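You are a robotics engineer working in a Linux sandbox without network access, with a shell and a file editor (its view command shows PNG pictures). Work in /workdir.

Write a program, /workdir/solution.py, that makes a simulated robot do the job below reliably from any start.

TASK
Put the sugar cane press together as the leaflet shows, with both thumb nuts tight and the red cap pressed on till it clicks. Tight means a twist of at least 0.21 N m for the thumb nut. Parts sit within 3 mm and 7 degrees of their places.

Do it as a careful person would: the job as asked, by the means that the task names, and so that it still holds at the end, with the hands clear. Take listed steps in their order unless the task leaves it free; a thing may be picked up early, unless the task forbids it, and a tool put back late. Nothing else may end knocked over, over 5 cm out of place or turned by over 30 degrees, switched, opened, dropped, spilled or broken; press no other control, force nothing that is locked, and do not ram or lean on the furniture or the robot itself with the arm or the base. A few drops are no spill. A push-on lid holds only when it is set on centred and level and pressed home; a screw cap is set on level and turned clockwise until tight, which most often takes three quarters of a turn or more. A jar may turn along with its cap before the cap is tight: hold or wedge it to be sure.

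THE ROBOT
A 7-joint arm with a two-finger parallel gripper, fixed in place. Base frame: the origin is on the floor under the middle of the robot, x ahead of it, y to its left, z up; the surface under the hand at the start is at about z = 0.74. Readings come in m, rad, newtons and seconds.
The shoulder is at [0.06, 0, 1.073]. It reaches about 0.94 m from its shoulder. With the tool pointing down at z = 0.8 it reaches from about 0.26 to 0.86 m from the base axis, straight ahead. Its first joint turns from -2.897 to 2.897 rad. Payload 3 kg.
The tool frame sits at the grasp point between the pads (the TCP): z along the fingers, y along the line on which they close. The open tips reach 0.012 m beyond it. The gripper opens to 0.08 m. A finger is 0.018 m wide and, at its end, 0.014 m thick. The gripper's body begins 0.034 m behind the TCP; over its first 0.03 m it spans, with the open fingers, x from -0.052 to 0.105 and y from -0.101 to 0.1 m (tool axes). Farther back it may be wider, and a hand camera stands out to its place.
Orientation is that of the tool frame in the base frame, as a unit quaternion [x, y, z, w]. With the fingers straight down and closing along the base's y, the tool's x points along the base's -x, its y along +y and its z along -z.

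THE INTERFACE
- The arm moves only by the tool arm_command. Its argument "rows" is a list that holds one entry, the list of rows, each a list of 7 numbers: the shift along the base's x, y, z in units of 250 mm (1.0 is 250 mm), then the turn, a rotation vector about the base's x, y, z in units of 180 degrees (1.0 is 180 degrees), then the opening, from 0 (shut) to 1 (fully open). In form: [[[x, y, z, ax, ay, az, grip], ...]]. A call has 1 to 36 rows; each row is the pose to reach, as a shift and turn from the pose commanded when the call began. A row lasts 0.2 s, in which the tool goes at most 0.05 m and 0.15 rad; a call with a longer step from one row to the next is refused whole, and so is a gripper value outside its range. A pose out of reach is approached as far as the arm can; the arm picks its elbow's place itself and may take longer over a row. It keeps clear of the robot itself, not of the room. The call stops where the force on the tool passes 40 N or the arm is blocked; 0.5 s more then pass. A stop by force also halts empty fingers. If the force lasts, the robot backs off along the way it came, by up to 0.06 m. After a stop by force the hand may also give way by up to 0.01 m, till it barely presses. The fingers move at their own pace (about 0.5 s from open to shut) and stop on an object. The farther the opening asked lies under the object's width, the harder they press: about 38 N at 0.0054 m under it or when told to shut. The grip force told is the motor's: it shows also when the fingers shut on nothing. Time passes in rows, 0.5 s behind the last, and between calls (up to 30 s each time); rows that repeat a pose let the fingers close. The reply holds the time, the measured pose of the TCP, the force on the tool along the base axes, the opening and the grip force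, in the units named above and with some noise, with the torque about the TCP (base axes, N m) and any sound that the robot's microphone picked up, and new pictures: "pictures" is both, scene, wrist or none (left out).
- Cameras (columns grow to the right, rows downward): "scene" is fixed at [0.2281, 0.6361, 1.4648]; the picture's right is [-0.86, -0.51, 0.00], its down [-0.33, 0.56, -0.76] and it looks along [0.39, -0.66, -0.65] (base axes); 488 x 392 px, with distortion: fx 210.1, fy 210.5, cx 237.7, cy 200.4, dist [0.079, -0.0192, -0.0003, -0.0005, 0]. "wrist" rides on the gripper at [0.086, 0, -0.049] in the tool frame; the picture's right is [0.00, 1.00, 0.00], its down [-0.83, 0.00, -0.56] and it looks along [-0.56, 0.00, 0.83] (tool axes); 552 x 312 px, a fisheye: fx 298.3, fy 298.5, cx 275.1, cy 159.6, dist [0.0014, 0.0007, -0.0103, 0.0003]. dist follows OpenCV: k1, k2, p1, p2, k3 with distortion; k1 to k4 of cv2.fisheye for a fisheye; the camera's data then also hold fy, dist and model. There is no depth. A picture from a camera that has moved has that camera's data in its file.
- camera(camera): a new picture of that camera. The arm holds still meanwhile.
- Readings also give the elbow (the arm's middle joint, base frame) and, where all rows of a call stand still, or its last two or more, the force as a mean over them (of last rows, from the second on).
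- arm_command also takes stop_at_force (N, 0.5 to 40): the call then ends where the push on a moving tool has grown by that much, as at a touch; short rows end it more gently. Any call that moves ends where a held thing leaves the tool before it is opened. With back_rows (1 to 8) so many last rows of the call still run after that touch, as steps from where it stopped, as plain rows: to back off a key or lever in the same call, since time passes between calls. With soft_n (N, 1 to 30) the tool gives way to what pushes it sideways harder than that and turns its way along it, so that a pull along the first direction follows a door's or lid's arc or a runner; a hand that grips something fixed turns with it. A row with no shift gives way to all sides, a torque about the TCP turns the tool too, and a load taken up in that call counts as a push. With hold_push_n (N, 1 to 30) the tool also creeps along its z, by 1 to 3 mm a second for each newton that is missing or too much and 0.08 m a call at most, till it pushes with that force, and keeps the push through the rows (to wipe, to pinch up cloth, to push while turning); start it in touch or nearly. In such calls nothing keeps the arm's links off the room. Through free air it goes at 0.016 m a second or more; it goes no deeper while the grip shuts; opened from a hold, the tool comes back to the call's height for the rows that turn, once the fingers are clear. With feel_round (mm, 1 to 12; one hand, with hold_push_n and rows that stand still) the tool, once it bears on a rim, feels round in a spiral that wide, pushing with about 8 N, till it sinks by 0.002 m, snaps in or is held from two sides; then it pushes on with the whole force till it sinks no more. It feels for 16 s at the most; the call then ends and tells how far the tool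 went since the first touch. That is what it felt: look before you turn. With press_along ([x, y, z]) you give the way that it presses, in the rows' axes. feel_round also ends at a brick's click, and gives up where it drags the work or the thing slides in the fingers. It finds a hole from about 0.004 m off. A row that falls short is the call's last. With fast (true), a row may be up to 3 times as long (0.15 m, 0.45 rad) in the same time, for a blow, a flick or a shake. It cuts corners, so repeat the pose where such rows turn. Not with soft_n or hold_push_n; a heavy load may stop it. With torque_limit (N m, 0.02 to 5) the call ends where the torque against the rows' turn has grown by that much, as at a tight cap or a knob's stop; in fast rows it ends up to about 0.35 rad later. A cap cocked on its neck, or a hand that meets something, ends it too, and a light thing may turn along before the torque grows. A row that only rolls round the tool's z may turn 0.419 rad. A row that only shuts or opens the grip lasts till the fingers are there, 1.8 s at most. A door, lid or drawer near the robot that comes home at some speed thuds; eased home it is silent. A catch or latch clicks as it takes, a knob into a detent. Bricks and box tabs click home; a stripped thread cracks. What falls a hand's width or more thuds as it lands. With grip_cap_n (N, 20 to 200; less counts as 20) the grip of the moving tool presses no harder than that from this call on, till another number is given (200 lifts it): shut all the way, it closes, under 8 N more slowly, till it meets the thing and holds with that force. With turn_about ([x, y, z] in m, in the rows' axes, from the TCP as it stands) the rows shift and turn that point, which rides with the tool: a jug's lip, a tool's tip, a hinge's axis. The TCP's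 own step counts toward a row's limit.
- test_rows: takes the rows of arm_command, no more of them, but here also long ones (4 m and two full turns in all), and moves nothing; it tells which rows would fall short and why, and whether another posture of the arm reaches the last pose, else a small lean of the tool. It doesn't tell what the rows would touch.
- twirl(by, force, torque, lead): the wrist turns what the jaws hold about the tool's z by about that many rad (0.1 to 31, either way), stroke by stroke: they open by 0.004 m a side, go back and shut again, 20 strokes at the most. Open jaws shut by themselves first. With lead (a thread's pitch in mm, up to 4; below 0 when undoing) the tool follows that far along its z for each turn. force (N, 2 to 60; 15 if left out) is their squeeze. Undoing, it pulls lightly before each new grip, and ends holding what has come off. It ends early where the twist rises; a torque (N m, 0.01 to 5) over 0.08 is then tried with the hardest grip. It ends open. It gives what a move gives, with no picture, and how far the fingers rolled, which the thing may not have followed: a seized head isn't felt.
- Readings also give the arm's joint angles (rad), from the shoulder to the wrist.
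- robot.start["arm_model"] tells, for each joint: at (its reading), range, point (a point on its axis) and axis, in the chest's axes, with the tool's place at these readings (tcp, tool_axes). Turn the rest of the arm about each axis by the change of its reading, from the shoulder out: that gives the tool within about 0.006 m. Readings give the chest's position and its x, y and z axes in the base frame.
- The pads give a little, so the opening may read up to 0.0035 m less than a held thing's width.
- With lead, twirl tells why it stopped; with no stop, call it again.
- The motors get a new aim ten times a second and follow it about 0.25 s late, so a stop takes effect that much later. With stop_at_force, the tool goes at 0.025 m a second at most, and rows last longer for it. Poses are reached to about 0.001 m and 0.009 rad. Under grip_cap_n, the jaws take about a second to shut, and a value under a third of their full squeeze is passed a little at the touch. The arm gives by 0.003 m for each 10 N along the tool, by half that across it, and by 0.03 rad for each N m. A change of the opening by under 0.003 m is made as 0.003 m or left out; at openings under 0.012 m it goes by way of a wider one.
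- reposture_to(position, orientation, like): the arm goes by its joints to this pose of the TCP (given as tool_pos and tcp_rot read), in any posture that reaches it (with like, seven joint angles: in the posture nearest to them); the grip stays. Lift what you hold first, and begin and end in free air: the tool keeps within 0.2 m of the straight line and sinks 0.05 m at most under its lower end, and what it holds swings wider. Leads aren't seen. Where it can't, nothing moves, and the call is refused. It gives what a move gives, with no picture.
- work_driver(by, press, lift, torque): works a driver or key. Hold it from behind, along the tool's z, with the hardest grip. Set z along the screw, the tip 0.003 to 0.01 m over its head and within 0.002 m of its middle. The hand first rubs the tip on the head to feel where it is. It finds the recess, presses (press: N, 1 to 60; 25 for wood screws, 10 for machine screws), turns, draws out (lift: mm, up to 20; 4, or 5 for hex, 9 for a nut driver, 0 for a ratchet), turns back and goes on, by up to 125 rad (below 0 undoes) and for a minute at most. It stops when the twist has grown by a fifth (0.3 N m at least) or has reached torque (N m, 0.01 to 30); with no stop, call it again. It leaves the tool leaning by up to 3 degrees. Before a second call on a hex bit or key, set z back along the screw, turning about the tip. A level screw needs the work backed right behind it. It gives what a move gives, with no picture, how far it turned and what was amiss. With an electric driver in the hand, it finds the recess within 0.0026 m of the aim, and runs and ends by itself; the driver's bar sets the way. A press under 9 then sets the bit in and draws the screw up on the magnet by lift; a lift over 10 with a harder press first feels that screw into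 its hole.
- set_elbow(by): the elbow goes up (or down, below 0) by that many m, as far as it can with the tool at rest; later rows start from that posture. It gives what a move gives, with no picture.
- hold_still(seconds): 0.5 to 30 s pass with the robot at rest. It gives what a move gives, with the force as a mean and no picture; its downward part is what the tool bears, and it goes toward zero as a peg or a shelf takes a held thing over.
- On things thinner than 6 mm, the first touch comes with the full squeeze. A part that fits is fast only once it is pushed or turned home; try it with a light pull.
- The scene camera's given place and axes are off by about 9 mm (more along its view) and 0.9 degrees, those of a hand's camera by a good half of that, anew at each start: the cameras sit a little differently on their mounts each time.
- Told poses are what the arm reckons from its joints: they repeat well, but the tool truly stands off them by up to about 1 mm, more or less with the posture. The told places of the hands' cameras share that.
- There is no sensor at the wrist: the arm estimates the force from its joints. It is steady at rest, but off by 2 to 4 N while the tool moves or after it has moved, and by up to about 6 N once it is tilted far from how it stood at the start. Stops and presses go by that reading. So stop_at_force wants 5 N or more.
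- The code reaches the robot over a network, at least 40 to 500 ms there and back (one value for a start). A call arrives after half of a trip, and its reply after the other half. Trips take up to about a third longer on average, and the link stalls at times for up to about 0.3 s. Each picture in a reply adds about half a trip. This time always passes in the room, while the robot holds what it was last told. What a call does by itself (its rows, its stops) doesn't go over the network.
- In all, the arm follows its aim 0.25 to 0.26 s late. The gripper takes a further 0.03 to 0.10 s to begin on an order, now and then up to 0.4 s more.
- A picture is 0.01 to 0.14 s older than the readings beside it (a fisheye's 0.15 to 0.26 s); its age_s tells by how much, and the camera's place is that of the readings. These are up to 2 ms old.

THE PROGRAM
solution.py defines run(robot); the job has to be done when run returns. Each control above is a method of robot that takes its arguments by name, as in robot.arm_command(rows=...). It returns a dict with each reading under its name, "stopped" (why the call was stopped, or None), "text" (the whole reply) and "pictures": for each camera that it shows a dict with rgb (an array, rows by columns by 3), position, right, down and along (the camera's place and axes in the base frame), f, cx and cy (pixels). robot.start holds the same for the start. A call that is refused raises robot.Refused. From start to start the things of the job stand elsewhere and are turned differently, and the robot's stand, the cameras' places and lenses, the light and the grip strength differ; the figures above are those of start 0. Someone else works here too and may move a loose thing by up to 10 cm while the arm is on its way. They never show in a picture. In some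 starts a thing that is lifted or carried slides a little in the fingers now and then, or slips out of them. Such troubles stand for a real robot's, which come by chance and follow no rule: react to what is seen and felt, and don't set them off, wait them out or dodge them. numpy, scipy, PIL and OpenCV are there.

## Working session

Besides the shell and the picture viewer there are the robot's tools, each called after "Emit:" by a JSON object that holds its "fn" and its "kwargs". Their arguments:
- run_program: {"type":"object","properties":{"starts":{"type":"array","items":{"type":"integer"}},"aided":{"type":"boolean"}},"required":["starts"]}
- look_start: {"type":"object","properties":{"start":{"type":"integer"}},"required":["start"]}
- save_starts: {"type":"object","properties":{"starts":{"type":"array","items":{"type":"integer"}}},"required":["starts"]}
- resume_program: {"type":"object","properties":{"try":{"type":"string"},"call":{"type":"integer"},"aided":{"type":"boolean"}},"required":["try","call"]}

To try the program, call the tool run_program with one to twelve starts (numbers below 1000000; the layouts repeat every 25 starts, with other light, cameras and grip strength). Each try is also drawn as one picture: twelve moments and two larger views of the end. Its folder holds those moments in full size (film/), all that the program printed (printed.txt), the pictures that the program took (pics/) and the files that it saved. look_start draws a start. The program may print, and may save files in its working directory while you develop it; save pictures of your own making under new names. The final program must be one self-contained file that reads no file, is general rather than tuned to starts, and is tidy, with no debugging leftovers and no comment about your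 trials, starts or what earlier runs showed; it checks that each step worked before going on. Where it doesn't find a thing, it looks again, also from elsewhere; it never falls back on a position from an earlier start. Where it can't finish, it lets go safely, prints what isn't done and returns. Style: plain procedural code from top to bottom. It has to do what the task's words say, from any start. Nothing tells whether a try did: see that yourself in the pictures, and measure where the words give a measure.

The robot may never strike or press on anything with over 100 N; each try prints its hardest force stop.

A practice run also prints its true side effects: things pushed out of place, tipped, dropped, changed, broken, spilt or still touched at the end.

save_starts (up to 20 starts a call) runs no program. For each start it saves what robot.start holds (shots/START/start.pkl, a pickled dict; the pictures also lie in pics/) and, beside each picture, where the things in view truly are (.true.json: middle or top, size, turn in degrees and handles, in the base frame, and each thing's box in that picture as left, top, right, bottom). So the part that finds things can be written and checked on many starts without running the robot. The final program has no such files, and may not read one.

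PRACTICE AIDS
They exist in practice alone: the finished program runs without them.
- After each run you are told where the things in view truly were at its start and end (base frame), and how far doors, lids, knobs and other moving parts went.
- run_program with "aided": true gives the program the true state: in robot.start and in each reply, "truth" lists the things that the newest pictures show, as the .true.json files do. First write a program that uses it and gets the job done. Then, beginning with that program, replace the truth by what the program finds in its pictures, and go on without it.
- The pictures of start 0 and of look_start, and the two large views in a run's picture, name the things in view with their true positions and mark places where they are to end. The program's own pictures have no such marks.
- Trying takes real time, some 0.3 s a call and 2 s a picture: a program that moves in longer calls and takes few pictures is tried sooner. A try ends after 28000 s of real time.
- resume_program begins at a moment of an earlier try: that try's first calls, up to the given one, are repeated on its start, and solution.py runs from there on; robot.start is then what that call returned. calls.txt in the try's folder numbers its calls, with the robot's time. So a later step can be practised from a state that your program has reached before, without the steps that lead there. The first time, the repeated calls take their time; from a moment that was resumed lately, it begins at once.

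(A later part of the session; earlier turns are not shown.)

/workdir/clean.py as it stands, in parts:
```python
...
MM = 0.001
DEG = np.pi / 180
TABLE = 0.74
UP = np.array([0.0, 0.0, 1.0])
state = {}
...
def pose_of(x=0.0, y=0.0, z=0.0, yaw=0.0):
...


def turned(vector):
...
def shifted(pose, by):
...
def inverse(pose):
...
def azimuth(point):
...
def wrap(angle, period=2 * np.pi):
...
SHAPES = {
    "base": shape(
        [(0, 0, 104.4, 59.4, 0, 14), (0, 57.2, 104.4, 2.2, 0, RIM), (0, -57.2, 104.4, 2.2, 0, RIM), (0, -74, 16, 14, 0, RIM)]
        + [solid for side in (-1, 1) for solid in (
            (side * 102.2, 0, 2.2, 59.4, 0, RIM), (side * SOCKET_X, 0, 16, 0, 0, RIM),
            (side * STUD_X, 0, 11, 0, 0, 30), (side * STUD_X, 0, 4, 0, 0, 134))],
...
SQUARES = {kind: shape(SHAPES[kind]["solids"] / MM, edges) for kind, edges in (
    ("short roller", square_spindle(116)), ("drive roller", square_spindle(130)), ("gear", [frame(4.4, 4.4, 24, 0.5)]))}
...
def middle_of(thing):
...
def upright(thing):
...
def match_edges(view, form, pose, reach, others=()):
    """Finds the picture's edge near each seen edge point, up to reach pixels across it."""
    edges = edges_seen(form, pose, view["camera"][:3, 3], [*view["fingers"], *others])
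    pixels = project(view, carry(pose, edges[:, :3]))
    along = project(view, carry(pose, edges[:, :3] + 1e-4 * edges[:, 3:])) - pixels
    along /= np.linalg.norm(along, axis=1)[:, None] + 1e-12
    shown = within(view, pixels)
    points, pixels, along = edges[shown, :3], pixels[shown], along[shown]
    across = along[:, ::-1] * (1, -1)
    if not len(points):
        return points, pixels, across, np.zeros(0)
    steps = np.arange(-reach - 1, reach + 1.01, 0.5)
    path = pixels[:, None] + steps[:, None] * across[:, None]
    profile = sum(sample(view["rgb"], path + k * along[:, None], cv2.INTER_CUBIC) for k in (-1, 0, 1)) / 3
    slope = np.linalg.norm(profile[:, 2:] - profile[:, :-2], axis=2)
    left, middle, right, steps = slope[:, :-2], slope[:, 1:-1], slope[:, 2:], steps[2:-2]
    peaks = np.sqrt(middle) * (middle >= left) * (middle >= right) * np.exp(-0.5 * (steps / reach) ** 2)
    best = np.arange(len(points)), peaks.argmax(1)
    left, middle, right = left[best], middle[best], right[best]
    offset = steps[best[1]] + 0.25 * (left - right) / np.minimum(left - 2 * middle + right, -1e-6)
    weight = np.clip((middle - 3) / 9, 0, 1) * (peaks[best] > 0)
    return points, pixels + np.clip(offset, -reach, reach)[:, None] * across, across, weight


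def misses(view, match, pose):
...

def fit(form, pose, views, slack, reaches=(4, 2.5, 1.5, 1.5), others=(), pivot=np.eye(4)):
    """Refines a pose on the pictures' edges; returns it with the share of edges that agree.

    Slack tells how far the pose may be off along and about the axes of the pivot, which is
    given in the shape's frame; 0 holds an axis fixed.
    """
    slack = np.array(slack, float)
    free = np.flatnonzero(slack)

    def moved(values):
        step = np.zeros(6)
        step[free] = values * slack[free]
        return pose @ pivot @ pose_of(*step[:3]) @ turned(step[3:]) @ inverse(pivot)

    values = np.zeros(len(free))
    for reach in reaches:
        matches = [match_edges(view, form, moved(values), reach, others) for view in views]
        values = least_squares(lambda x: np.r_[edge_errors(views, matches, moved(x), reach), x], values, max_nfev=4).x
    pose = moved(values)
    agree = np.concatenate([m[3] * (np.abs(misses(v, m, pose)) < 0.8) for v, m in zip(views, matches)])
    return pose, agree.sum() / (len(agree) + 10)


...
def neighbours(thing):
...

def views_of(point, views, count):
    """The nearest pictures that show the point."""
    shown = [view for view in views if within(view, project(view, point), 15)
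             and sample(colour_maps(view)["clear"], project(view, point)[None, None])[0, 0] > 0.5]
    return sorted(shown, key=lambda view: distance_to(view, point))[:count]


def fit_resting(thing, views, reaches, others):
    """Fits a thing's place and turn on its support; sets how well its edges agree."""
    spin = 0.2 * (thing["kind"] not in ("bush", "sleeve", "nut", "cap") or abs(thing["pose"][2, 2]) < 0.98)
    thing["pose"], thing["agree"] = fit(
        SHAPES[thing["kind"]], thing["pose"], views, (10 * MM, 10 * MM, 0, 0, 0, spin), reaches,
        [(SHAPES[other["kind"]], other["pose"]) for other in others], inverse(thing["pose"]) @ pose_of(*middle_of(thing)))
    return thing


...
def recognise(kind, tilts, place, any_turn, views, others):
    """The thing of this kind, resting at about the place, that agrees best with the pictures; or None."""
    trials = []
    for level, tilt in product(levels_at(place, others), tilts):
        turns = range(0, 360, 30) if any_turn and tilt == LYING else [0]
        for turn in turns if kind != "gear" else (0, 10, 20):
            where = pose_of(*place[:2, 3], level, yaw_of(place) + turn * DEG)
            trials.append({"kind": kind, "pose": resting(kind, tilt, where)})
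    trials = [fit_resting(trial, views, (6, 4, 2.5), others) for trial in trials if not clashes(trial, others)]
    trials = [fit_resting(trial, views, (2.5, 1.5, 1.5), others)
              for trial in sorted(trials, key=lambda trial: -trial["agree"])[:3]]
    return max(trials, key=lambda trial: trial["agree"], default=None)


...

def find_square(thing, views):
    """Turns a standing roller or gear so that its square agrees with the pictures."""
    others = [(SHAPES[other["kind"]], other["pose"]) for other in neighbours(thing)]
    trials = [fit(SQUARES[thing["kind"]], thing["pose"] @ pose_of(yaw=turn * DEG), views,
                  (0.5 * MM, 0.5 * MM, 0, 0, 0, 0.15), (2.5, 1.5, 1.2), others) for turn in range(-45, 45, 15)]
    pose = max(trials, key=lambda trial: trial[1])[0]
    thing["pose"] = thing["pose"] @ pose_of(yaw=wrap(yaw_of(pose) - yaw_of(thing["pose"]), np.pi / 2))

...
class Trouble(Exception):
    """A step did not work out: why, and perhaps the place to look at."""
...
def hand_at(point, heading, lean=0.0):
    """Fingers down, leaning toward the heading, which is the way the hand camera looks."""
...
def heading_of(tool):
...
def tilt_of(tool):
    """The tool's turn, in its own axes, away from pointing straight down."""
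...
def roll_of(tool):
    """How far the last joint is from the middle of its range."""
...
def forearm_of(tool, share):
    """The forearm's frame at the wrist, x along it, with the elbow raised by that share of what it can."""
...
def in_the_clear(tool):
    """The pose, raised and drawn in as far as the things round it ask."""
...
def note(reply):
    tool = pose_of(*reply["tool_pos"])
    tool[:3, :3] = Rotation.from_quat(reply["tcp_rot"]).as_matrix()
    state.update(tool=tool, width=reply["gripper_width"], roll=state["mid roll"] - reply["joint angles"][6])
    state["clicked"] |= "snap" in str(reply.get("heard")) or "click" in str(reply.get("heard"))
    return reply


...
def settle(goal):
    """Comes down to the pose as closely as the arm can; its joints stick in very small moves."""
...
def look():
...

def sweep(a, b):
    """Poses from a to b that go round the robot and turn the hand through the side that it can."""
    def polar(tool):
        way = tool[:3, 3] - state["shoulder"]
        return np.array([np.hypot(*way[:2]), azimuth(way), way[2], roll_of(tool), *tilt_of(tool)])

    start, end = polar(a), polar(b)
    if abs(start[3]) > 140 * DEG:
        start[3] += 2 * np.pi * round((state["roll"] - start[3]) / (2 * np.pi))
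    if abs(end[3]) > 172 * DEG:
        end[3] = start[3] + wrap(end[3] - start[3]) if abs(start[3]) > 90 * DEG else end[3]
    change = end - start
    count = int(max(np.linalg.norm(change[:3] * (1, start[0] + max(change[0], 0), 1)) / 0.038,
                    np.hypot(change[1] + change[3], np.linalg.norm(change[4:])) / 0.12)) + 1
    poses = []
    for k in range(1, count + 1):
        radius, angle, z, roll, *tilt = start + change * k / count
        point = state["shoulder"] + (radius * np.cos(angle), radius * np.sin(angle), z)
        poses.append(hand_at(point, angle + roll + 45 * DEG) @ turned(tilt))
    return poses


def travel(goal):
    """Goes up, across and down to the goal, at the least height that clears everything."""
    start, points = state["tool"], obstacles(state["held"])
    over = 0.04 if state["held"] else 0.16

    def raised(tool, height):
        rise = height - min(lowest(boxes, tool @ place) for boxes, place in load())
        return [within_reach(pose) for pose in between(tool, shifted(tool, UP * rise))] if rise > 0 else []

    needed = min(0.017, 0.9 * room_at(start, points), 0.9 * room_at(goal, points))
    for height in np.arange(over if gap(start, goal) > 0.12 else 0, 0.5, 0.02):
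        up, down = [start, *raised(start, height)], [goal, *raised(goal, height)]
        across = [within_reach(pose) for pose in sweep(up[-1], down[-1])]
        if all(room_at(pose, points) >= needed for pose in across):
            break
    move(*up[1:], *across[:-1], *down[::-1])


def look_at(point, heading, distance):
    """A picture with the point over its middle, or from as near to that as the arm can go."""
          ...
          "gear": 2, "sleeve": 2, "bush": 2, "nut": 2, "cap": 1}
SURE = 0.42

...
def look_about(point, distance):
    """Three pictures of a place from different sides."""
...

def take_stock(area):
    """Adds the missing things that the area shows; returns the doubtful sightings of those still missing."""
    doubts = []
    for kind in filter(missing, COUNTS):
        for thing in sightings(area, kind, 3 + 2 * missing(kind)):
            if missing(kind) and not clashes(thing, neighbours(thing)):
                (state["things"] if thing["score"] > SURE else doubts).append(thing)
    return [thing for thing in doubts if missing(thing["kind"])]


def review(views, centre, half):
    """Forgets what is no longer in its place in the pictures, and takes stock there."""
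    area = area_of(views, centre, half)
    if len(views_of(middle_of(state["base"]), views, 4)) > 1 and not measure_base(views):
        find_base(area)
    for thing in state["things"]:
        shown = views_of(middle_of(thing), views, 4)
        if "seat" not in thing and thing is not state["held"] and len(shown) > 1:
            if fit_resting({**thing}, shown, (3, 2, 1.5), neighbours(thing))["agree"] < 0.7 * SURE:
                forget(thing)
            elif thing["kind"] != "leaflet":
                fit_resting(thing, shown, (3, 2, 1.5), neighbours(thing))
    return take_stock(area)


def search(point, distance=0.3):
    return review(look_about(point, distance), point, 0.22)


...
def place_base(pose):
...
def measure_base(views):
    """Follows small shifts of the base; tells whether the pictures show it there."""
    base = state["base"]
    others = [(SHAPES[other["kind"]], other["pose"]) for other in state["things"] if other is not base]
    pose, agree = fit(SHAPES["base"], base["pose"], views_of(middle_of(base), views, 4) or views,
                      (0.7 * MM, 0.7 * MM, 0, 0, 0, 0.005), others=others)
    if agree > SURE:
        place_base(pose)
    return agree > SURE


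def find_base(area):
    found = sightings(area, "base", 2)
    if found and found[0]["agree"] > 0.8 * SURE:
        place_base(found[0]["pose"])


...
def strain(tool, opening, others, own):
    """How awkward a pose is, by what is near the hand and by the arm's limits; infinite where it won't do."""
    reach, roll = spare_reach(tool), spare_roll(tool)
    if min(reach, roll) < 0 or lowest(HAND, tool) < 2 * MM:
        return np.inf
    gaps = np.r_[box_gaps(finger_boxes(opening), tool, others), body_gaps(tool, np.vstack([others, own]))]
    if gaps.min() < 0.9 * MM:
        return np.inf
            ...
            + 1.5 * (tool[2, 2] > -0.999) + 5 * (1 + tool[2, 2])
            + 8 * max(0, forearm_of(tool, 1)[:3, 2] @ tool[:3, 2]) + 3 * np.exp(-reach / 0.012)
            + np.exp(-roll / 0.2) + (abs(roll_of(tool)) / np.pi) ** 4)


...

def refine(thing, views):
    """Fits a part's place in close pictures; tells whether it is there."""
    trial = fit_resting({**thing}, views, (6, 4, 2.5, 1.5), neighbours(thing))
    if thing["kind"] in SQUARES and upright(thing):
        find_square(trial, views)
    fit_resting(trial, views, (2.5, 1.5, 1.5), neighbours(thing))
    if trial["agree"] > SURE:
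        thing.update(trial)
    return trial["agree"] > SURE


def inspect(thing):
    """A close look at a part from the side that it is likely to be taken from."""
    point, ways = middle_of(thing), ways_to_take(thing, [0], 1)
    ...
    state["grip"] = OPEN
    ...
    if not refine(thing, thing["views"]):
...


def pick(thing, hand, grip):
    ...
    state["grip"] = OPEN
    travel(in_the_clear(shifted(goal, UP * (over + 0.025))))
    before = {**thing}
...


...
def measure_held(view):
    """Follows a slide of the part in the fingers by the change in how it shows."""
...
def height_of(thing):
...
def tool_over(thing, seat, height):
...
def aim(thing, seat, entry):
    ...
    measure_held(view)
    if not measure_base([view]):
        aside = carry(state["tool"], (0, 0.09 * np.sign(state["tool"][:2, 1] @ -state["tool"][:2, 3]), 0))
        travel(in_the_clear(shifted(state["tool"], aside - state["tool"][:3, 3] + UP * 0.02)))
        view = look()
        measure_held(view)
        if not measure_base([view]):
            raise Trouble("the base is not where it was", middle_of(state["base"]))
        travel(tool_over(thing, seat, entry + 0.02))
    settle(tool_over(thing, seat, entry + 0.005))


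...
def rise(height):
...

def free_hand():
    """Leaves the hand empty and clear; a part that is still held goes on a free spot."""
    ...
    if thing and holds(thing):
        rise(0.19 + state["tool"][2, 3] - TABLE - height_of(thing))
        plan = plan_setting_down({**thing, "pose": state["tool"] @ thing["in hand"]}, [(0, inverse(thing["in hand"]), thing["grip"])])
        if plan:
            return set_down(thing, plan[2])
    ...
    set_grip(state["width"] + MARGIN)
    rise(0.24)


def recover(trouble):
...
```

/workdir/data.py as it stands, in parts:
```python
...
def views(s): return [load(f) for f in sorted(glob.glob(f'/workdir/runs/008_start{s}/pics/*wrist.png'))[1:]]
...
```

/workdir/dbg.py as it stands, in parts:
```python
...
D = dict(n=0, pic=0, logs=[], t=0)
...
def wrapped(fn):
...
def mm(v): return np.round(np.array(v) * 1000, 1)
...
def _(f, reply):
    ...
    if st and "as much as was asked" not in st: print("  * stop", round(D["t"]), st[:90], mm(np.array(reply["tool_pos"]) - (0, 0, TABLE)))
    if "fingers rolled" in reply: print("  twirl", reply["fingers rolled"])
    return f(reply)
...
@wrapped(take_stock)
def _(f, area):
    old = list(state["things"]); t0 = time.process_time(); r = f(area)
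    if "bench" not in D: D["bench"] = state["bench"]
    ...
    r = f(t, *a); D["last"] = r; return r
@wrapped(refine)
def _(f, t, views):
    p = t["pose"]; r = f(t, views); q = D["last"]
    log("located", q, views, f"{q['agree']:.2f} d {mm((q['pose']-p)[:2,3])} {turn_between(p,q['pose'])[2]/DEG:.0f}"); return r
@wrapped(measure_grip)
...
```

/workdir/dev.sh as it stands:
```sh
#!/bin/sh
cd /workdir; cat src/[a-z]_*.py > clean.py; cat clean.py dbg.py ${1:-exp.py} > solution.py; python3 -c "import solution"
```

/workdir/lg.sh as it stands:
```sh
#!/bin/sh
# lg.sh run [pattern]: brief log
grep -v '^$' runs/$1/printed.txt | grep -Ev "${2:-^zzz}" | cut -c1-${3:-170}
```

View /workdir/pics/m.png

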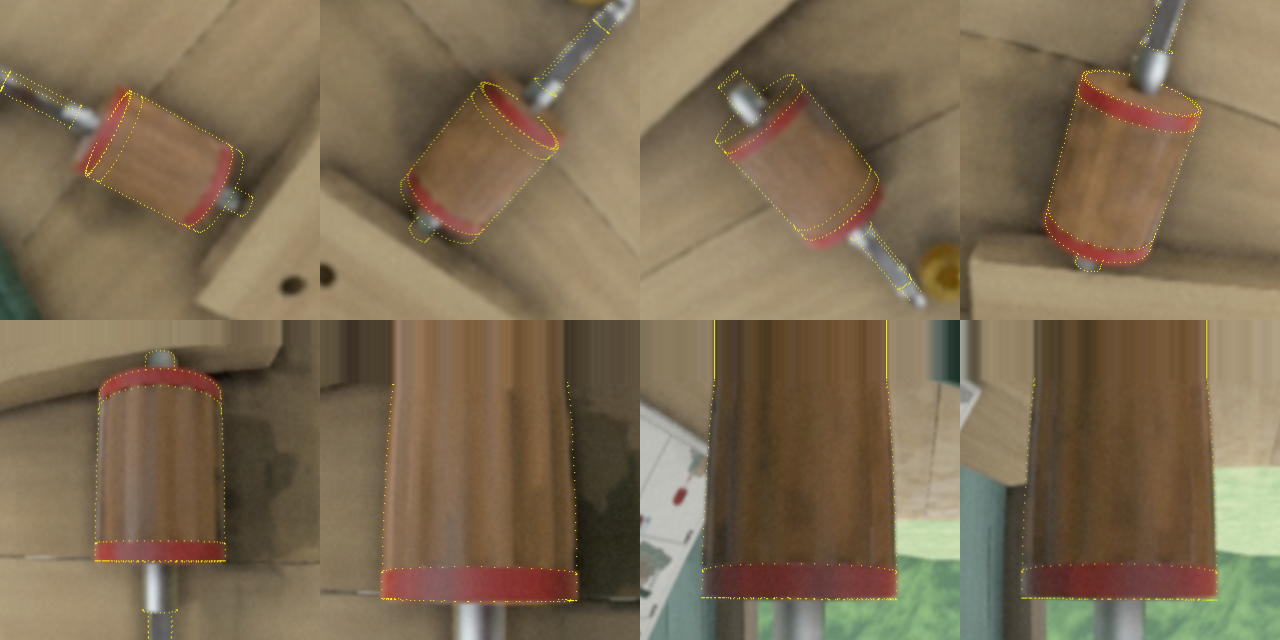

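```bash
cd /workdir && python3 - <<'E'
def sub(p,*pairs):
    s=open(p).read()
    for a,b in pairs:
        assert a in s,(p,a);s=s.replace(a,b)
    open(p,'w').write(s)
open('ed.py','w').write('''def sub(p,*pairs):
    p=p if '.' in p else __import__('glob').glob(f'/workdir/src/{p}_*.py')[0];s=open(p).read()
    for a,b in pairs:
        assert a in s,(p,a);s=s.replace(a,b)
    open(p,'w').write(s)
def cut(p,a,b,new):
    p=p if '.' in p else __import__('glob').glob(f'/workdir/src/{p}_*.py')[0];s=open(p).read();i=s.index(a);j=s.index(b,i+1) if b else len(s);open(p,'w').write(s[:i]+new+s[j:])
''')
from ed import *
sub('c',('''    weight = np.clip((middle - 3) / 9, 0, 1) * (peaks[best] > 0)''','''    contrast = middle * 170 / (np.minimum(profile.mean((1, 2)), 130) + 40)
    weight = np.clip((contrast - 3) / 9, 0, 1) * (peaks[best] > 0)'''),
('''    pose = moved(values)
    agree = np.concatenate([m[3] * (np.abs(misses(v, m, pose)) < 0.8) for v, m in zip(views, matches)])
    return pose, agree.sum() / (len(agree) + 10)
''','''    return moved(values), agreement(form, moved(values), views, others)
'''),
('''def fit(form''','''def agreement(form, pose, views, others):
    """The share of the shape's edges that the pictures show in their places."""
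    matches = [match_edges(view, form, pose, 1.5, others) for view in views]
    agree = np.concatenate([match[3] * (np.abs(misses(view, match, pose)) < 0.8) for view, match in zip(views, matches)])
    return agree.sum() / (len(agree) + 10)


def fit(form'''),("returns it with the share of edges that agree","returns it with its agreement"))
sub('d',('''        [(SHAPES[other["kind"]], other["pose"]) for other in others], inverse(''','''        forms_of(others), inverse('''),
('''def views_of''','''def forms_of(things):
    return [(SHAPES[thing["kind"]], thing["pose"]) for thing in things]


def views_of'''),
('''[(SHAPES[other["kind"]], other["pose"]) for other in neighbours(thing)]''','forms_of(neighbours(thing))'),
('''    trials = [fit_resting(trial, views, (2.5, 1.5, 1.5), others)
              for trial in sorted(trials, key=lambda trial: -trial["agree"])[:3]]
    return max(trials, key=lambda trial: trial["agree"], default=None)
''','''    trials = [fit_resting({**trial, "pose": trial["pose"] @ pose_of(z=slide * MM)}, views, (2.5, 1.5, 1.5), others)
              for trial in sorted(trials, key=lambda trial: -trial["agree"])[:3]
              for slide in ((0, -6, 6) if abs(trial["pose"][2, 2]) < 0.7 else (0,))]
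    return max(trials, key=lambda trial: trial["agree"] * (1.1 if upright(trial) else 1), default=None)
'''))
sub('f',('SURE = 0.42','SURE, THERE = 0.42, 0.27'),
('''    others = [(SHAPES[other["kind"]], other["pose"]) for other in state["things"] if other is not base]
''','''    others = forms_of(other for other in state["things"] if other is not base)
'''),('''    if agree > SURE:
        place_base(pose)
    return agree > SURE''','''    if agree > SURE:
        place_base(pose)
    return agree > THERE'''),('< 0.7 * SURE','< THERE'),('> 0.8 * SURE','> THERE'),
('def take_stock(area):','def take_stock(area, sure=SURE):'),('thing["score"] > SURE','thing["score"] > sure'),
('def review(views, centre, half):','def review(views, centre, half, sure=SURE):'),('''    return take_stock(area)
''','''    return take_stock(area, sure)
'''),('''def search(point, distance=0.3):
    return review(look_about(point, distance), point, 0.22)''','''def search(point):
    return review(look_about(point, 0.3), point, 0.22, 0.8 * SURE)'''))
cut('g','def refine','def inspect','''def refine(thing, views):
    """Fits a part's place in close pictures; tells whether the newest one shows it there."""
    trial = fit_resting({**thing}, views, (6, 4, 2.5, 1.5), neighbours(thing))
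    if thing["kind"] in SQUARES and upright(thing):
        find_square(trial, views, neighbours(thing))
    fit_resting(trial, views, (2.5, 1.5, 1.5), neighbours(thing))
    there = agreement(SHAPES[thing["kind"]], trial["pose"], views[-1:], forms_of(neighbours(thing))) > THERE
    if there:
        thing.update(trial)
    return there


''')
sub('d',('def find_square(thing, views):','def find_square(thing, views, others):'),('''    others = forms_of(neighbours(thing))
    trials = [fit(SQ''','''    trials = [fit(SQ'''),('(2.5, 1.5, 1.2), others)','(2.5, 1.5, 1.2), forms_of(others))'))
sub('g',('travel(in_the_clear(shifted(goal, UP * (over + 0.025))))','travel(in_the_clear(goal @ pose_of(z=-(over + 0.025) / -goal[2, 2])))'),
('8 * max(0, forearm_of(tool, 1)[:3, 2] @ tool[:3, 2])','25 * max(0, 0.25 + forearm_of(tool, 1)[:3, 2] @ tool[:3, 2])'))
sub('e',('''        radius, angle, z, roll, *tilt = start + change * k / count
''','''        radius, angle, z, roll = (start + change * k / count)[:4]
'''),)
cut('e','def sweep','def travel','''def sweep(a, b):
    """Poses from a to b that go round the robot and turn the hand through the side that it can."""
    def polar(tool):
        way = tool[:3, 3] - state["shoulder"]
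        return np.array([np.hypot(*way[:2]), azimuth(way), way[2], roll_of(tool), *tilt_of(tool)])

    start, end = polar(a), polar(b)
    if abs(start[3]) > 140 * DEG:
        start[3] += 2 * np.pi * round((state["roll"] - start[3]) / (2 * np.pi))
    if abs(end[3]) > 172 * DEG and abs(start[3]) > 90 * DEG:
        end[3] = start[3] + wrap(end[3] - start[3])
    stations = [start, end]
    if abs(end[3] - start[3]) > 20 * DEG or abs(end[0] - start[0]) > 0.1:
        stations[1:1] = [station * (1, 1, 1, 1, 0, 0, 0) for station in stations if np.linalg.norm(station[4:]) > 28 * DEG]
    poses = []
    for start, end in zip(stations, stations[1:]):
        change = end - start
        count = int(max(np.linalg.norm(change[:3] * (1, max(start[0], end[0]), 1)) / 0.038,
                        np.hypot(change[1] + change[3], np.linalg.norm(change[4:])) / 0.12)) + 1
        for k in range(1, count + 1):
            radius, angle, z, roll, *tilt = start + change * k / count
            point = state["shoulder"] + (radius * np.cos(angle), radius * np.sin(angle), z)
            poses.append(hand_at(point, angle + roll + 45 * DEG) @ turned(tilt))
    return poses


''')
sub('e',('''roll=state["mid roll"] - reply["joint angles"][6])''','''joints=np.array(reply["joint angles"]))'''),('(state["roll"] - start[3])','(state["mid roll"] - state["joints"][6] - start[3])'))
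cut('h','    if not measure_base([view]):\n        aside','    settle(tool_over','''    if not measure_base([view]):
        side = state["tool"][:3, 1] * np.sign(state["tool"][:2, 1] @ -state["tool"][:2, 3])
        if not measure_base([look_at(middle_of(state["base"]) + 0.09 * side, heading_of(state["tool"]), 0.26)]):
            raise Trouble("the base is not where it was", middle_of(state["base"]))
        travel(tool_over(thing, seat, entry + 0.02))
        measure_held(look())
''')
sub('h',('''def free_hand():''','''def unwind():
    """Brings the arm back to its usual posture if its joints have wound round."""
    if np.abs(state["joints"][[2, 4]]).max() > 1.4:
        rise(0.33)
        angle = azimuth(state["tool"][:3, 3] - state["shoulder"])
        goal = hand_at(state["shoulder"] + (0.5 * np.cos(angle), 0.5 * np.sin(angle), 0.08), angle)
        note(state["robot"].reposture_to(position=goal[:3, 3].tolist(), like=[angle, -0.1, 0, 2.0, 0, 1.2, 0],
                                         orientation=Rotation.from_matrix(goal[:3, :3]).as_quat().tolist()))


def free_hand():'''),('''- TABLE - height_of(thing))
        plan''','''- TABLE - height_of(thing))
        unwind()
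        plan'''),('''    rise(0.24)
''','''    rise(0.24)
    unwind()
'''))
sub('dbg.py',('def _(f, area):','def _(f, area, *a):'),('r = f(area)','r = f(area, *a)'),
('''    if "fingers rolled" in reply''','''    q = reply["joint angles"]
    if max(abs(q[2]), abs(q[4])) > 1.3 and D["t"] > D.get("qt", 0) + 10: D["qt"] = D["t"]; print("  * joints", np.round(q, 1))
    if "fingers rolled" in reply'''),
('''f"{q['agree']:.2f} d {mm((q['pose']-p)''','''f"{q['agree']:.2f}/{D['ag']:.2f} d {mm((q['pose']-p)'''),
('''@wrapped(refine)''','''@wrapped(agreement)
def _(f, *a):
    D["ag"] = r = f(*a); return r
@wrapped(refine)'''))
E
./dev.sh; (export OMP_NUM_THREADS=1; sed -i 's/Pool(2)/Pool(int(__import__("os").environ.get("NP",2)))/' t3.py t5.py; NP=1 nice python3 t3.py 25 26 29 30 33 35 37 39 41 46 47 49 021_start6 024_start24 > t3.out 2>&1; NP=1 nice python3 t5.py > t5.out 2>&1 ) > /dev/null 2>&1 &
```

```text
(no output)
```

Emit:
{"fn": "run_program", "kwargs": {"starts": [3,24]}}

```text
start 3: the program ran to its end; ended at 1059 s after 397 calls; force stops 0; side effects: none; picture: runs/025_start3/film.png
truly, at the start (base frame, m): cane press base middle [0.636, 0.15, 0.807], turned -90.0 degrees; brass bush middle [0.518, 0.221, 0.75], turned -133.0 degrees; short roller middle [0.769, 0.233, 0.798], turned -174.0 degrees; spacer sleeve middle [0.596, 0.482, 0.776], turned -78.0 degrees; gear wheel middle [0.697, -0.27, 0.752], turned 156.0 degrees; brass bush middle [0.661, 0.397, 0.75], turned -7.0 degrees; drive roller middle [0.543, 0.36, 0.811], turned -136.0 degrees; spacer sleeve middle [0.472, 0.391, 0.776], turned 172.0 degrees; gear wheel middle [0.441, 0.185, 0.752], turned -77.0 degrees; top plate middle [0.518, -0.055, 0.746], turned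 -16.0 degrees; crank middle [0.783, -0.072, 0.771], turned -58.0 degrees; thumb nut middle [0.661, -0.08, 0.747], turned -24.0 degrees; thumb nut middle [0.552, -0.185, 0.747], turned -147.0 degrees; spindle cap middle [0.739, -0.174, 0.748], turned 178.0 degrees
truly, at the end (base frame, m): cane press base middle [0.636, 0.15, 0.807], turned -90.0 degrees; brass bush middle [0.69, 0.2, 0.769], turned -160.0 degrees; short roller middle [0.686, 0.123, 0.777], turned -180.0 degrees; spacer sleeve middle [0.596, 0.482, 0.776], turned -78.0 degrees; brass bush middle [0.642, 0.132, 0.776], turned -103.0 degrees; drive roller middle [0.493, 0.074, 0.811], turned 150.0 degrees; spacer sleeve middle [0.472, 0.391, 0.776], turned 172.0 degrees; gear wheel middle [0.441, 0.185, 0.752], turned -77.0 degrees; top plate middle [0.518, -0.055, 0.746], turned -16.0 degrees; crank middle [0.783, -0.072, 0.771], turned -58.0 degrees; thumb nut middle [0.661, -0.08, 0.747], turned -24.0 degrees; thumb nut middle [0.552, -0.185, 0.747], turned -147.0 degrees; spindle cap middle [0.739, -0.174, 0.748], turned 178.0 degrees; roller holder middle [0.75, 0.395, 0.753], turned -90.0 degrees
e roller True from [24.1 -3.8 29.8] to [24.8 -4.4 29.8] lean 0
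135 1010 held drive roller 0.66 d [-0.5  0.1 -1. ] rot [-0.  -2.6 -0. ] SLID 
136 1010 base base 0.69 d [-0.1 -0.1] 0.05
137 1014 down drive roller True from [23.9 -0.1 43.2] to [25.1  0.8 38.2] lean 3
  * 1022 the tool went since the first touch [-0.0029, -0.0017, -0.0066]
  * stop 1022 stopped in row 3: it sank and bears again, or is held from two sides; the commanded pose i [648.  124.  143.9]
138 1023 down drive roller True from [26.3 -4.4 30.6] to [26.  -3.8 30.7] lean 2
  * 1040 the tool went since the first touch [-0.0006, -0.0002, -0.001]
139 1042 down drive roller True from [26.3 -3.9 29.7] to [26.2 -3.9 29.7] lean 2
drive roller: the drive roller does not go in
140 1050 held drive roller 0.75 d [-0.3  0.  -0.7] rot [-0.  -4.1 -0. ] SLID 
141 1059 set down drive roller [493.   74.7  48.8] up 1.00 yaw -30 tilt 3 lean 4
Not done: drive roller, sleeve, sleeve, plate, nut, nut, gear, gear, crank, cap
END 1059 cpu 109

start 24: the program ran to its end; ended at 1131 s after 425 calls; force stops 0; side effects: none; picture: runs/025_start24/film.png
truly, at the start (base frame, m): cane press base middle [0.672, 0.001, 0.807], turned -33.0 degrees; brass bush middle [0.578, 0.174, 0.75], turned -126.0 degrees; short roller middle [0.45, 0.244, 0.798], turned 138.0 degrees; spacer sleeve middle [0.493, 0.171, 0.776], turned 38.0 degrees; gear wheel middle [0.477, -0.226, 0.752], turned 49.0 degrees; brass bush middle [0.452, 0.377, 0.75], turned 101.0 degrees; drive roller middle [0.642, 0.204, 0.761], turned 99.0 degrees; spacer sleeve middle [0.437, 0.041, 0.776], turned 45.0 degrees; gear wheel middle [0.666, -0.332, 0.752], turned -49.0 degrees; top plate middle [0.575, -0.255, 0.746], turned -90.0 degrees; crank middle [0.739, -0.213, 0.771], turned 68.0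 degrees; thumb nut middle [0.761, -0.363, 0.747], turned 144.0 degrees; thumb nut middle [0.69, -0.456, 0.747], turned 164.0 degrees; spindle cap middle [0.871, -0.248, 0.748], turned -63.0 degrees
truly, at the end (base frame, m): cane press base middle [0.672, 0.001, 0.807], turned -33.0 degrees; short roller middle [0.644, -0.046, 0.789], turned -13.0 degrees; spacer sleeve middle [0.746, -0.031, 0.806], turned -46.0 degrees; gear wheel middle [0.66, 0.027, 0.866], turned 147.0 degrees; drive roller middle [0.7, 0.0, 0.833], turned 75.0 degrees; spacer sleeve middle [0.612, 0.057, 0.806], turned 112.0 degrees; gear wheel middle [0.7, 0.0, 0.868], turned -108.0 degrees; top plate middle [0.68, 0.013, 0.848], turned 147.0 degrees; crank middle [0.689, -0.041, 0.909], turned -105.0 degrees; thumb nut middle [0.746, -0.031, 0.861], turned 99.0 degrees; thumb nut middle [0.612, 0.056, 0.861], turned 69.0 degrees; spindle cap middle [0.7, 0.0, 0.903], turned 33.0 degrees; cane press leaflet middle [0.942, 0.049, 0.873], turned -91.0 degrees; roller holder middle [0.762, 0.239, 0.753], turned -80.0 degrees
located crank 0.63/0.64 d [0.1 0.2] 0
100 1055 gripped crank w 23.3 lean 0 0.69 F 41 at [ 0.4  0.5 13.6]
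101 1066 held crank 0.74 d [ 0.  -0.1 -0. ] rot [-0.  -0.1 -0.3]  
102 1066 base base 0.76 d [ 0.1 -0.2] -0.04
103 1069 down crank True from [ 24.    0.4 168.7] to [ 24.2   0.8 139.6] lean 0
104 1077 located cap 0.64/0.64 d [-1.4 -1.1] 0
105 1082 located cap 0.59/0.50 d [ 0.1 -0.1] 0
106 1090 gripped cap w 20.9 lean -25 0.63 F 41 at [ 4.4  0.1 17.4]
107 1094 held cap 0.63 d [-0.5 -0.   0.3] rot [ 0.  0. -0.]  
108 1100 set down cap [ 662.5 -264.9    8. ] up 1.00 yaw 10 tilt 0 lean -25
109 1104 located cap 0.58/0.58 d [ 0.3 -0.2] 0
110 1107 located cap 0.59/0.55 d [-0.1 -0.5] -0
111 1114 gripped cap w 20.9 lean 0 0.57 F 41 at [-0.5  0.  14. ]
112 1122 held cap 0.71 d [-0.1  0.   0. ] rot [ 0.  -0.3  0. ]  
113 1122 base base 0.60 d [0.5 0.4] 0.06
  * 1126 heard snap
114 1126 down cap True from [ 23.8   0.1 168.8] to [ 24.5  -0.  154.8] lean 0
The press is together.
END 1130 cpu 118
```

```bash
cd /workdir; cat t3.out t5.out | cut -c1-230; ./lg.sh 025_start3 'twirl|base base 0.[5-9]|located [a-z ]* 0.[4-9]./0.[4-9]'
```

```text
[62, 65, 90, 56, 50, 49, 63, 47, 46, 49, 48, 50, 42, 50]
leaflet missed [] notup [] 
  T 0.57/0.60:37 0.72/0.74:39 0.73/0.75:29 0.73/0.75:26  F 0.80/0.83:47[0.96 0.02] 0.79/0.81:25[0.96 0.02] 0.78/0.82:33[0.99 0.29]
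holder missed [] notup [] 
  T 0.51/0.53:46 0.62/0.69:29 0.71/0.73:start6 0.73/0.73:41  F 0.40/0.46:46[ 0.96 -0.31] 0.28/0.35:39[ 0.97 -0.37] 0.24/0.27:30[ 0.36 -0.86]
drive roller missed [] notup [49, 'start24'] [np.float64(0.09), np.float64(0.19), np.float64(0.1), np.float64(0.08), np.float64(0.14), np.float64(0.14), np.float64(0.2), np.float64(0.08), np.float64(0.11), np.float64(0.09), np.flo
  T 0.51/0.60:46 0.54/0.59:35 0.55/0.60:37 0.56/0.60:41  F 0.19/0.28:49[0.46 0.22] 0.18/0.24:30[ 0.74 -0.37] 0.16/0.23:37[0.79 0.17]
short roller missed [] notup [25] [np.float64(-0.08), np.float64(-0.05), np.float64(-0.07), np.float64(-0.08), np.float64(-0.05), np.float64(-0.06), np.float64(-0.07), np.float64(-0.08), np.float64(-0.07), np.float64(-0.07), np.fl
  T 0.48/0.54:46 0.51/0.53:start24 0.52/0.68:41 0.56/0.62:33  F 0.25/0.34:35L[ 0.72 -0.53] 0.21/0.33:37L[0.81 0.2 ] 0.21/0.25:35[ 0.46 -0.81]
plate missed [] notup [] 
  T 0.70/0.71:46 0.71/0.72:35 0.72/0.73:33 0.78/0.78:start6  F 0.53/0.58:37[ 0.58 -0.3 ] 0.52/0.56:47[ 0.55 -0.46] 0.51/0.55:37[ 0.54 -0.29]
crank missed [] notup [] 
  T 0.42/0.44:35 0.57/0.59:37 0.61/0.63:29 0.64/0.65:46  F 0.36/0.45:39[ 0.9  -0.29] 0.32/0.41:26[0.79 0.41] 0.28/0.39:35[ 0.44 -0.82]
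gear missed [] notup [] 
  T 0.54/0.55:35 0.56/0.57:35 0.58/0.59:37 0.65/0.66:46  F 0.35/0.43:39L[0.91 0.29] 0.29/0.33:47L[ 0.93 -0.25] 0.28/0.34:start24[ 0.22 -0.19]
sleeve missed [33] notup [] 
  T 0.50/0.61:41 0.58/0.58:start24 0.59/0.59:35 0.59/0.60:37  F 0.42/0.48:29L[0.78 0.7 ] 0.38/0.50:33L[ 0.29 -0.03] 0.36/0.47:41L[ 0.23 -0.2 ]
bush missed [] notup [] 
  T 0.59/0.71:26 0.61/0.67:35 0.62/0.64:37 0.63/0.67:47  F 0.32/0.48:46L[ 0.95 -0.3 ] 0.30/0.45:26L[1.03 0.4 ] 0.29/0.42:47L[ 0.96 -0.4 ]
nut missed [] notup [] 
  T 0.63/0.64:35 0.63/0.72:29 0.63/0.66:37 0.63/0.70:46  F 0.44/0.57:33L[0.29 0.06] 0.38/0.54:47L[0.93 0.65] 0.38/0.44:30L[ 0.46 -0.84]
cap missed [] notup [] 
  T 0.54/0.56:35 0.66/0.67:start24 0.67/0.68:29 0.72/0.74:25  F 0.30/0.48:33[0.69 0.48] 0.26/0.38:49L[0.7  0.21] 0.23/0.39:37[0.78 0.05]
L0 24s short roller r0.81 move w44 -10>-10 s5.7; short roller direct 45>-45 s2.6; crank r0.81 move w18 0>0 s1.9
L1 27s [bush] drive roller r0.78 move w8 0>0 s3.2; bush r0.85 move w28 -10>-10 s3.1
L4 15s [nut] crank r0.82 move w18 0>0 s1.4; nut r0.93 move w30 35>35 s8.1
L5 27s bush r0.54 move w28 25>25 s4.1; sleeve r0.95 move w22 -40>-40 s4.8; gear r0.88 move w24 -25>-25 s2.8; crank r0.77 move w18 0>0 s1.4
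L8 19s bush r0.86 move w28 10>10 s4.1; drive roller direct -10>-10 s4.1; sleeve r0.95 move w22 -45>-45 s6.1; crank r0.86 move w18 -10>-10 s3.3
L10 9s crank r0.87 move w24 -25>-25 s4.8
L12 25s bush r0.93 move w28 30>30 s8.9; sleeve r0.90 move w22 -25>-25 s2.8; nut r0.77 move w30 0>0 s4.8
L14 27s bush r0.93 move w28 30>30 s9.0; sleeve r0.89 move w22 -20>-20 s2.6; nut r0.74 move w30 -10>-10 s3.6; crank r0.87 move w24 -20>-20 s3.9
L16 21s short roller direct 35>35 s3.7; cap r0.73 move w22 -15>-15 s4.4
L21 8s short roller direct -40>-40 s3.9; drive roller direct -25>-25 s4.2
L22 11s nut r0.85 move w30 -10>-10 s3.5; nut r0.92 move w30 30>30 s5.4
L24 9s drive roller direct 35>-55 s20.0; cap r0.91 move w22 -25>-25 s9.3
1 80 stock base cpu 60 missing [] leaflet 0.79; holder 0.82; drive roller 0.65; short roller 0.67; plate 0.91; crank 0.79; gear 0.88; gear 0.83; sleeve 0.66; sleeve 0.63;
4 127 gripped bush w 26.6 lean -0 0.82 F 36 at [ 0.6 -0.  22.4]
5 132 held bush 0.77 d [ 0.1  0.  -0.1] rot [ 0.  -0.4 -0. ]  
7 136 down bush True from [-23.9   0.3  30.9] to [-24.6   0.3  17.2] lean 0
9 151 located bush 0.44/0.05 d [ 0. -0.] 0
  forget bush [660.7 396.5  12.5] up 1.00 yaw 0
bush: the bush is not where it was
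11 176 stock base cpu 1 missing [] bush 0.82 [683.5 445.9  12.5] up 1.00 yaw 0
14 198 gripped bush w 27.4 lean -0 0.58 F 36 at [ 0.5  0.  22.5]
15 208 held bush 0.85 d [ 0.   0.  -0.1] rot [-0.  -0.3 -0. ]  
17 211 down bush True from [24.2  0.2 31. ] to [24.   0.4 16.8] lean -0
20 237 gripped short roller w 8.0 lean 0 0.83 F 36 at [ -0.7  -0.5 108.9]
21 244 held short roller 0.81 d [ 0.1  0.  -0.1] rot [ 0.  -0.1 -0. ]  
23 250 down short roller True from [-24.7  -0.5  43.6] to [-24.5   0.   22.2] lean -0
26 275 gripped drive roller w 8.0 lean -0 0.73 F 35 at [  0.2   0.1 114.2]
27 280 held drive roller 0.65 d [ 0.1  0.  -0.3] rot [ 0.  -0.2  0. ]  
29 284 down drive roller True from [23.5 -0.4 42.9] to [23.2 -1.5 35. ] lean -1
30 287 held drive roller 0.69 d [ 0.3 -0.  -0.8] rot [-0.   0.3 -0. ]  
32 290 down drive roller True from [23.6  0.6 42.4] to [23.7  0.3 35.6] lean 0
  * 308 the tool went since the first touch [-0.0071, -0.0048, -0.0053]
33 309 down drive roller True from [26.6 -3.5 29.4] to [26.4 -3.1 29.6] lean -0
  * 327 the tool went since the first touch [0.0008, -0.0044, -0.0014]
34 328 down drive roller True from [29.6 -2.9 28.2] to [29.4 -2.7 28.6] lean -1
35 332 held drive roller 0.64 d [-0.1  0.  -1.9] rot [ 0.  -2.4  0. ] SLID 
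37 337 down drive roller True from [24.  -0.7 43. ] to [24.2  0.4 38.7] lean 3
  * 341 the tool went since the first touch [-0.0022, -0.0009, -0.0073]
  * stop 341 stopped in row 3: it sank and bears again, or is held from two sides; the commanded pose i [648.3 126.4 143.1]
38 343 down drive roller True from [24.7 -6.2 30.9] to [24.7 -5.6 31.1] lean 2
  * 360 the tool went since the first touch [0.0, 0.0001, -0.0008]
39 361 down drive roller True from [25.3 -5.4 30.2] to [24.6 -6.1 30.3] lean 2
drive roller: the drive roller does not go in
40 370 held drive roller 0.73 d [ 0.1  0.  -0.8] rot [ 0.  -1.7  0. ] SLID 
41 376 set down drive roller [492.8  74.6  48.8] up 1.00 yaw -30 tilt 2 lean 2
43 392 stock base cpu 0 missing [] 
46 413 gripped drive roller w 8.0 lean 0 0.71 F 35 at [ -0.1   0.1 115.2]
47 419 held drive roller 0.68 d [ 0.1 -0.   0.1] rot [-0.  -0.1  0. ]  
49 422 down drive roller True from [23.2 -0.2 43.6] to [23.9  0.4 39.1] lean -0
50 425 held drive roller 0.65 d [ 0.1 -0.   0. ] rot [-0.  -0.1  0. ]  
52 430 down drive roller True from [23.5 -0.4 43.1] to [23.5  0.3 37.3] lean -0
  * 437 the tool went since the first touch [-0.0012, -0.0034, -0.0062]
  * stop 437 stopped in row 3: it sank and bears again, or is held from two sides; the commanded pose i [648.9 123.1 145.9]
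53 438 down drive roller True from [26.9 -4.3 30.8] to [27.2 -4.4 30.7] lean -1
  * 456 the tool went since the first touch [-0.0006, -0.0007, -0.0012]
54 457 down drive roller True from [27.5 -4.3 29.5] to [27.7 -4.4 29.6] lean -1
55 461 held drive roller 0.67 d [ 0.1 -0.  -0.8] rot [ 0.  -5.8 -0. ] SLID WIDE
57 464 down drive roller True from [23.7  0.4 43. ] to [23.5  1.1 38.3] lean 6
  * 472 the tool went since the first touch [-0.0028, 0.0008, -0.0073]
  * stop 472 stopped in row 3: it sank and bears again, or is held from two sides; the commanded pose i [647.4 127.5 144.9]
58 473 down drive roller True from [22.9 -5.4 30.6] to [23.  -5.1 30.6] lean 5
  * 491 the tool went since the first touch [-0.0007, 0.0001, -0.0007]
59 492 down drive roller True from [23.  -4.9 29.8] to [22.5 -5.6 29.8] lean 5
drive roller: the drive roller does not go in
60 500 held drive roller 0.77 d [-0.5  0.  -0.8] rot [ 0. -2.  0.] SLID 
61 506 set down drive roller [492.2  73.4  48.8] up 1.00 yaw -30 tilt 1 lean 7
63 523 stock base cpu 0 missing [] 
66 545 gripped drive roller w 8.0 lean -0 0.71 F 36 at [  0.    0.1 114.2]
67 551 held drive roller 0.67 d [ 0.1 -0.  -0.1] rot [-0.   0.3 -0. ]  
69 554 down drive roller True from [23.8 -0.2 43.1] to [23.7  0.9 38.4] lean -0
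70 557 held drive roller 0.68 d [ 0.1 -0.  -0. ] rot [-0.   0.4 -0. ]  
72 560 down drive roller True from [23.8 -0.4 42.9] to [24.   0.4 37.4] lean -0
  * 567 the tool went since the first touch [-0.004, -0.003, -0.0053]
  * stop 567 stopped in row 3: it sank and bears again, or is held from two sides; the commanded pose i [645.9 123.  146. ]
73 568 down drive roller True from [26.4 -3.3 31.8] to [26.3 -3.3 31.8] lean -0
  * 585 the tool went since the first touch [-0.0044, 0.0032, -0.0031]
74 587 down drive roller True from [22.7 -3.6 29. ] to [22.7 -3.7 29.4] lean -0
75 590 held drive roller 0.65 d [-0.3 -0.1 -1.1] rot [-0.   1.4 -0. ] SLID 
77 596 down drive roller True from [23.4  0.5 42.9] to [22.9  0.1 36.8] lean -2
  * 614 the tool went since the first touch [-0.0043, -0.0071, -0.0052]
78 615 down drive roller True from [29.3 -3.3 31.1] to [29.1 -3.  31.5] lean -2
  * 632 the tool went since the first touch [-0.0006, -0.004, -0.0018]
79 634 down drive roller True from [33.  -4.6 29.4] to [32.6 -3.3 30. ] lean -2
drive roller: the drive roller does not go in
80 642 held drive roller 0.74 d [-0.2  0.  -1.3] rot [ 0.  -3.8  0. ] SLID 
81 649 set down drive roller [491.2  71.7  48.8] up 1.00 yaw -30 tilt 1 lean 4
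83 666 stock base cpu 0 missing [] 
86 688 gripped drive roller w 8.0 lean -0 0.71 F 36 at [  0.4  -0.1 114.7]
87 693 held drive roller 0.64 d [ 0.2 -0.   0.2] rot [-0.  -0.3 -0. ]  
89 699 down drive roller True from [23.6 -0.4 42.3] to [23.7 -0.3 39.1] lean -0
90 703 held drive roller 0.66 d [ 0.2 -0.   0.1] rot [-0.  -0.1 -0. ]  
92 706 down drive roller True from [23.4  0.  43.5] to [23.5  1.4 38.8] lean -0
  * 718 the tool went since the first touch [-0.0007, -0.0051, -0.0079]
  * stop 718 stopped in row 3: it sank and bears again, or is held from two sides; the commanded pose i [650.2 122.2 145.4]
93 719 down drive roller True from [29.3 -3.8 30.8] to [29.5 -3.5 30.8] lean -0
  * 736 the tool went since the first touch [-0.0002, -0.0004, -0.0011]
94 738 down drive roller True from [29.6 -3.4 29.5] to [29.6 -3.7 29.5] lean -0
95 741 held drive roller 0.76 d [-0.3  0.  -1. ] rot [-0.  -6.5 -0. ] SLID WIDE
97 746 down drive roller True from [23.6  0.7 42.6] to [25.2  1.9 38.6] lean 7
  * 753 the tool went since the first touch [-0.003, 0.001, -0.0077]
  * stop 753 stopped in row 3: it sank and bears again, or is held from two sides; the commanded pose i [647.6 127.4 144.4]
98 754 down drive roller True from [23.2 -5.4 30.7] to [23.3 -4.9 30.7] lean 6
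  * 772 the tool went since the first touch [-0.0004, -0.0005, -0.0007]
99 773 down drive roller True from [24.  -4.6 29.7] to [23.9 -5.7 29.8] lean 6
drive roller: the drive roller does not go in
100 782 held drive roller 0.77 d [-0.2 -0.  -0.8] rot [-0.  -2.1 -0. ] SLID 
101 788 set down drive roller [492.6  73.9  48.8] up 1.00 yaw -30 tilt 1 lean 7
103 804 stock base cpu 0 missing [] 
106 825 gripped drive roller w 8.0 lean -0 0.72 F 36 at [  0.8   0.5 114.7]
107 831 held drive roller 0.64 d [ 0.2 -0.  -0.1] rot [ 0.  -0.1  0. ]  
109 834 down drive roller True from [24.4  0.1 43. ] to [24.8  0.9 38.3] lean -0
110 838 held drive roller 0.68 d [ 0.3 -0.1 -0.1] rot [ 0.  -0.1  0. ]  
112 842 down drive roller True from [24.  -0.3 42.8] to [23.6  0.1 37.1] lean -0
  * 849 the tool went since the first touch [-0.0016, -0.004, -0.006]
  * stop 849 stopped in row 3: it sank and bears again, or is held from two sides; the commanded pose i [648.2 122.7 145.6]
113 851 down drive roller True from [27.1 -4.9 31. ] to [27.1 -4.4 31. ] lean -1
  * 868 the tool went since the first touch [0.0003, 0.0005, -0.0013]
114 869 down drive roller True from [27.4 -4.1 29.5] to [27.3 -4.1 29.5] lean -1
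115 873 held drive roller 0.72 d [-0.2 -0.  -1. ] rot [ 0.  -3.8  0. ] SLID WIDE
117 880 down drive roller True from [24.6 -0.2 43.2] to [24.   0.4 37.2] lean 4
  * 887 the tool went since the first touch [-0.002, -0.0044, -0.0062]
  * stop 887 stopped in row 3: it sank and bears again, or is held from two sides; the commanded pose i [647.8 122.  144.4]
118 889 down drive roller True from [28.8 -4.7 30.8] to [28.8 -4.3 30.9] lean 3
  * 906 the tool went since the first touch [0.0002, 0.0008, -0.0012]
119 907 down drive roller True from [28.7 -4.1 29.5] to [28.7 -4.4 29.5] lean 4
drive roller: the drive roller does not go in
120 916 held drive roller 0.79 d [-0.4 -0.1 -0.9] rot [ 0.  -5.5  0. ] SLID WIDE
121 924 set down drive roller [491.   71.8  48.8] up 1.00 yaw -30 tilt 2 lean 11
123 941 stock base cpu 0 missing [] 
126 961 gripped drive roller w 8.0 lean -0 0.71 F 35 at [ -0.2  -0.1 114.3]
127 967 held drive roller 0.70 d [ 0.1  0.  -0.1] rot [0.  0.2 0. ]  
129 970 down drive roller True from [24.2 -0.1 42.7] to [24.2  0.8 38.9] lean 0
130 973 held drive roller 0.59 d [ 0.2 -0.1  0.2] rot [-0.  -0.3 -0. ]  
132 979 down drive roller True from [23.6 -0.1 42.6] to [23.5  0.2 38.7] lean 0
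  * 986 the tool went since the first touch [-0.0034, -0.0008, -0.0074]
  * stop 986 stopped in row 3: it sank and bears again, or is held from two sides; the commanded pose i [647.1 126.3 144.8]
133 987 down drive roller True from [24.4 -5.1 30.5] to [24.5 -4.5 30.6] lean -0
  * 1005 the tool went since the first touch [-0.0003, 0.0002, -0.0008]
134 1006 down drive roller True from [24.1 -3.8 29.8] to [24.8 -4.4 29.8] lean 0
135 1010 held drive roller 0.66 d [-0.5  0.1 -1. ] rot [-0.  -2.6 -0. ] SLID 
137 1014 down drive roller True from [23.9 -0.1 43.2] to [25.1  0.8 38.2] lean 3
  * 1022 the tool went since the first touch [-0.0029, -0.0017, -0.0066]
  * stop 1022 stopped in row 3: it sank and bears again, or is held from two sides; the commanded pose i [648.  124.  143.9]
138 1023 down drive roller True from [26.3 -4.4 30.6] to [26.  -3.8 30.7] lean 2
  * 1040 the tool went since the first touch [-0.0006, -0.0002, -0.001]
139 1042 down drive roller True from [26.3 -3.9 29.7] to [26.2 -3.9 29.7] lean 2
drive roller: the drive roller does not go in
140 1050 held drive roller 0.75 d [-0.3  0.  -0.7] rot [-0.  -4.1 -0. ] SLID 
141 1059 set down drive roller [493.   74.7  48.8] up 1.00 yaw -30 tilt 3 lean 4
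Not done: drive roller, sleeve, sleeve, plate, nut, nut, gear, gear, crank, cap
END 1059 cpu 109
```

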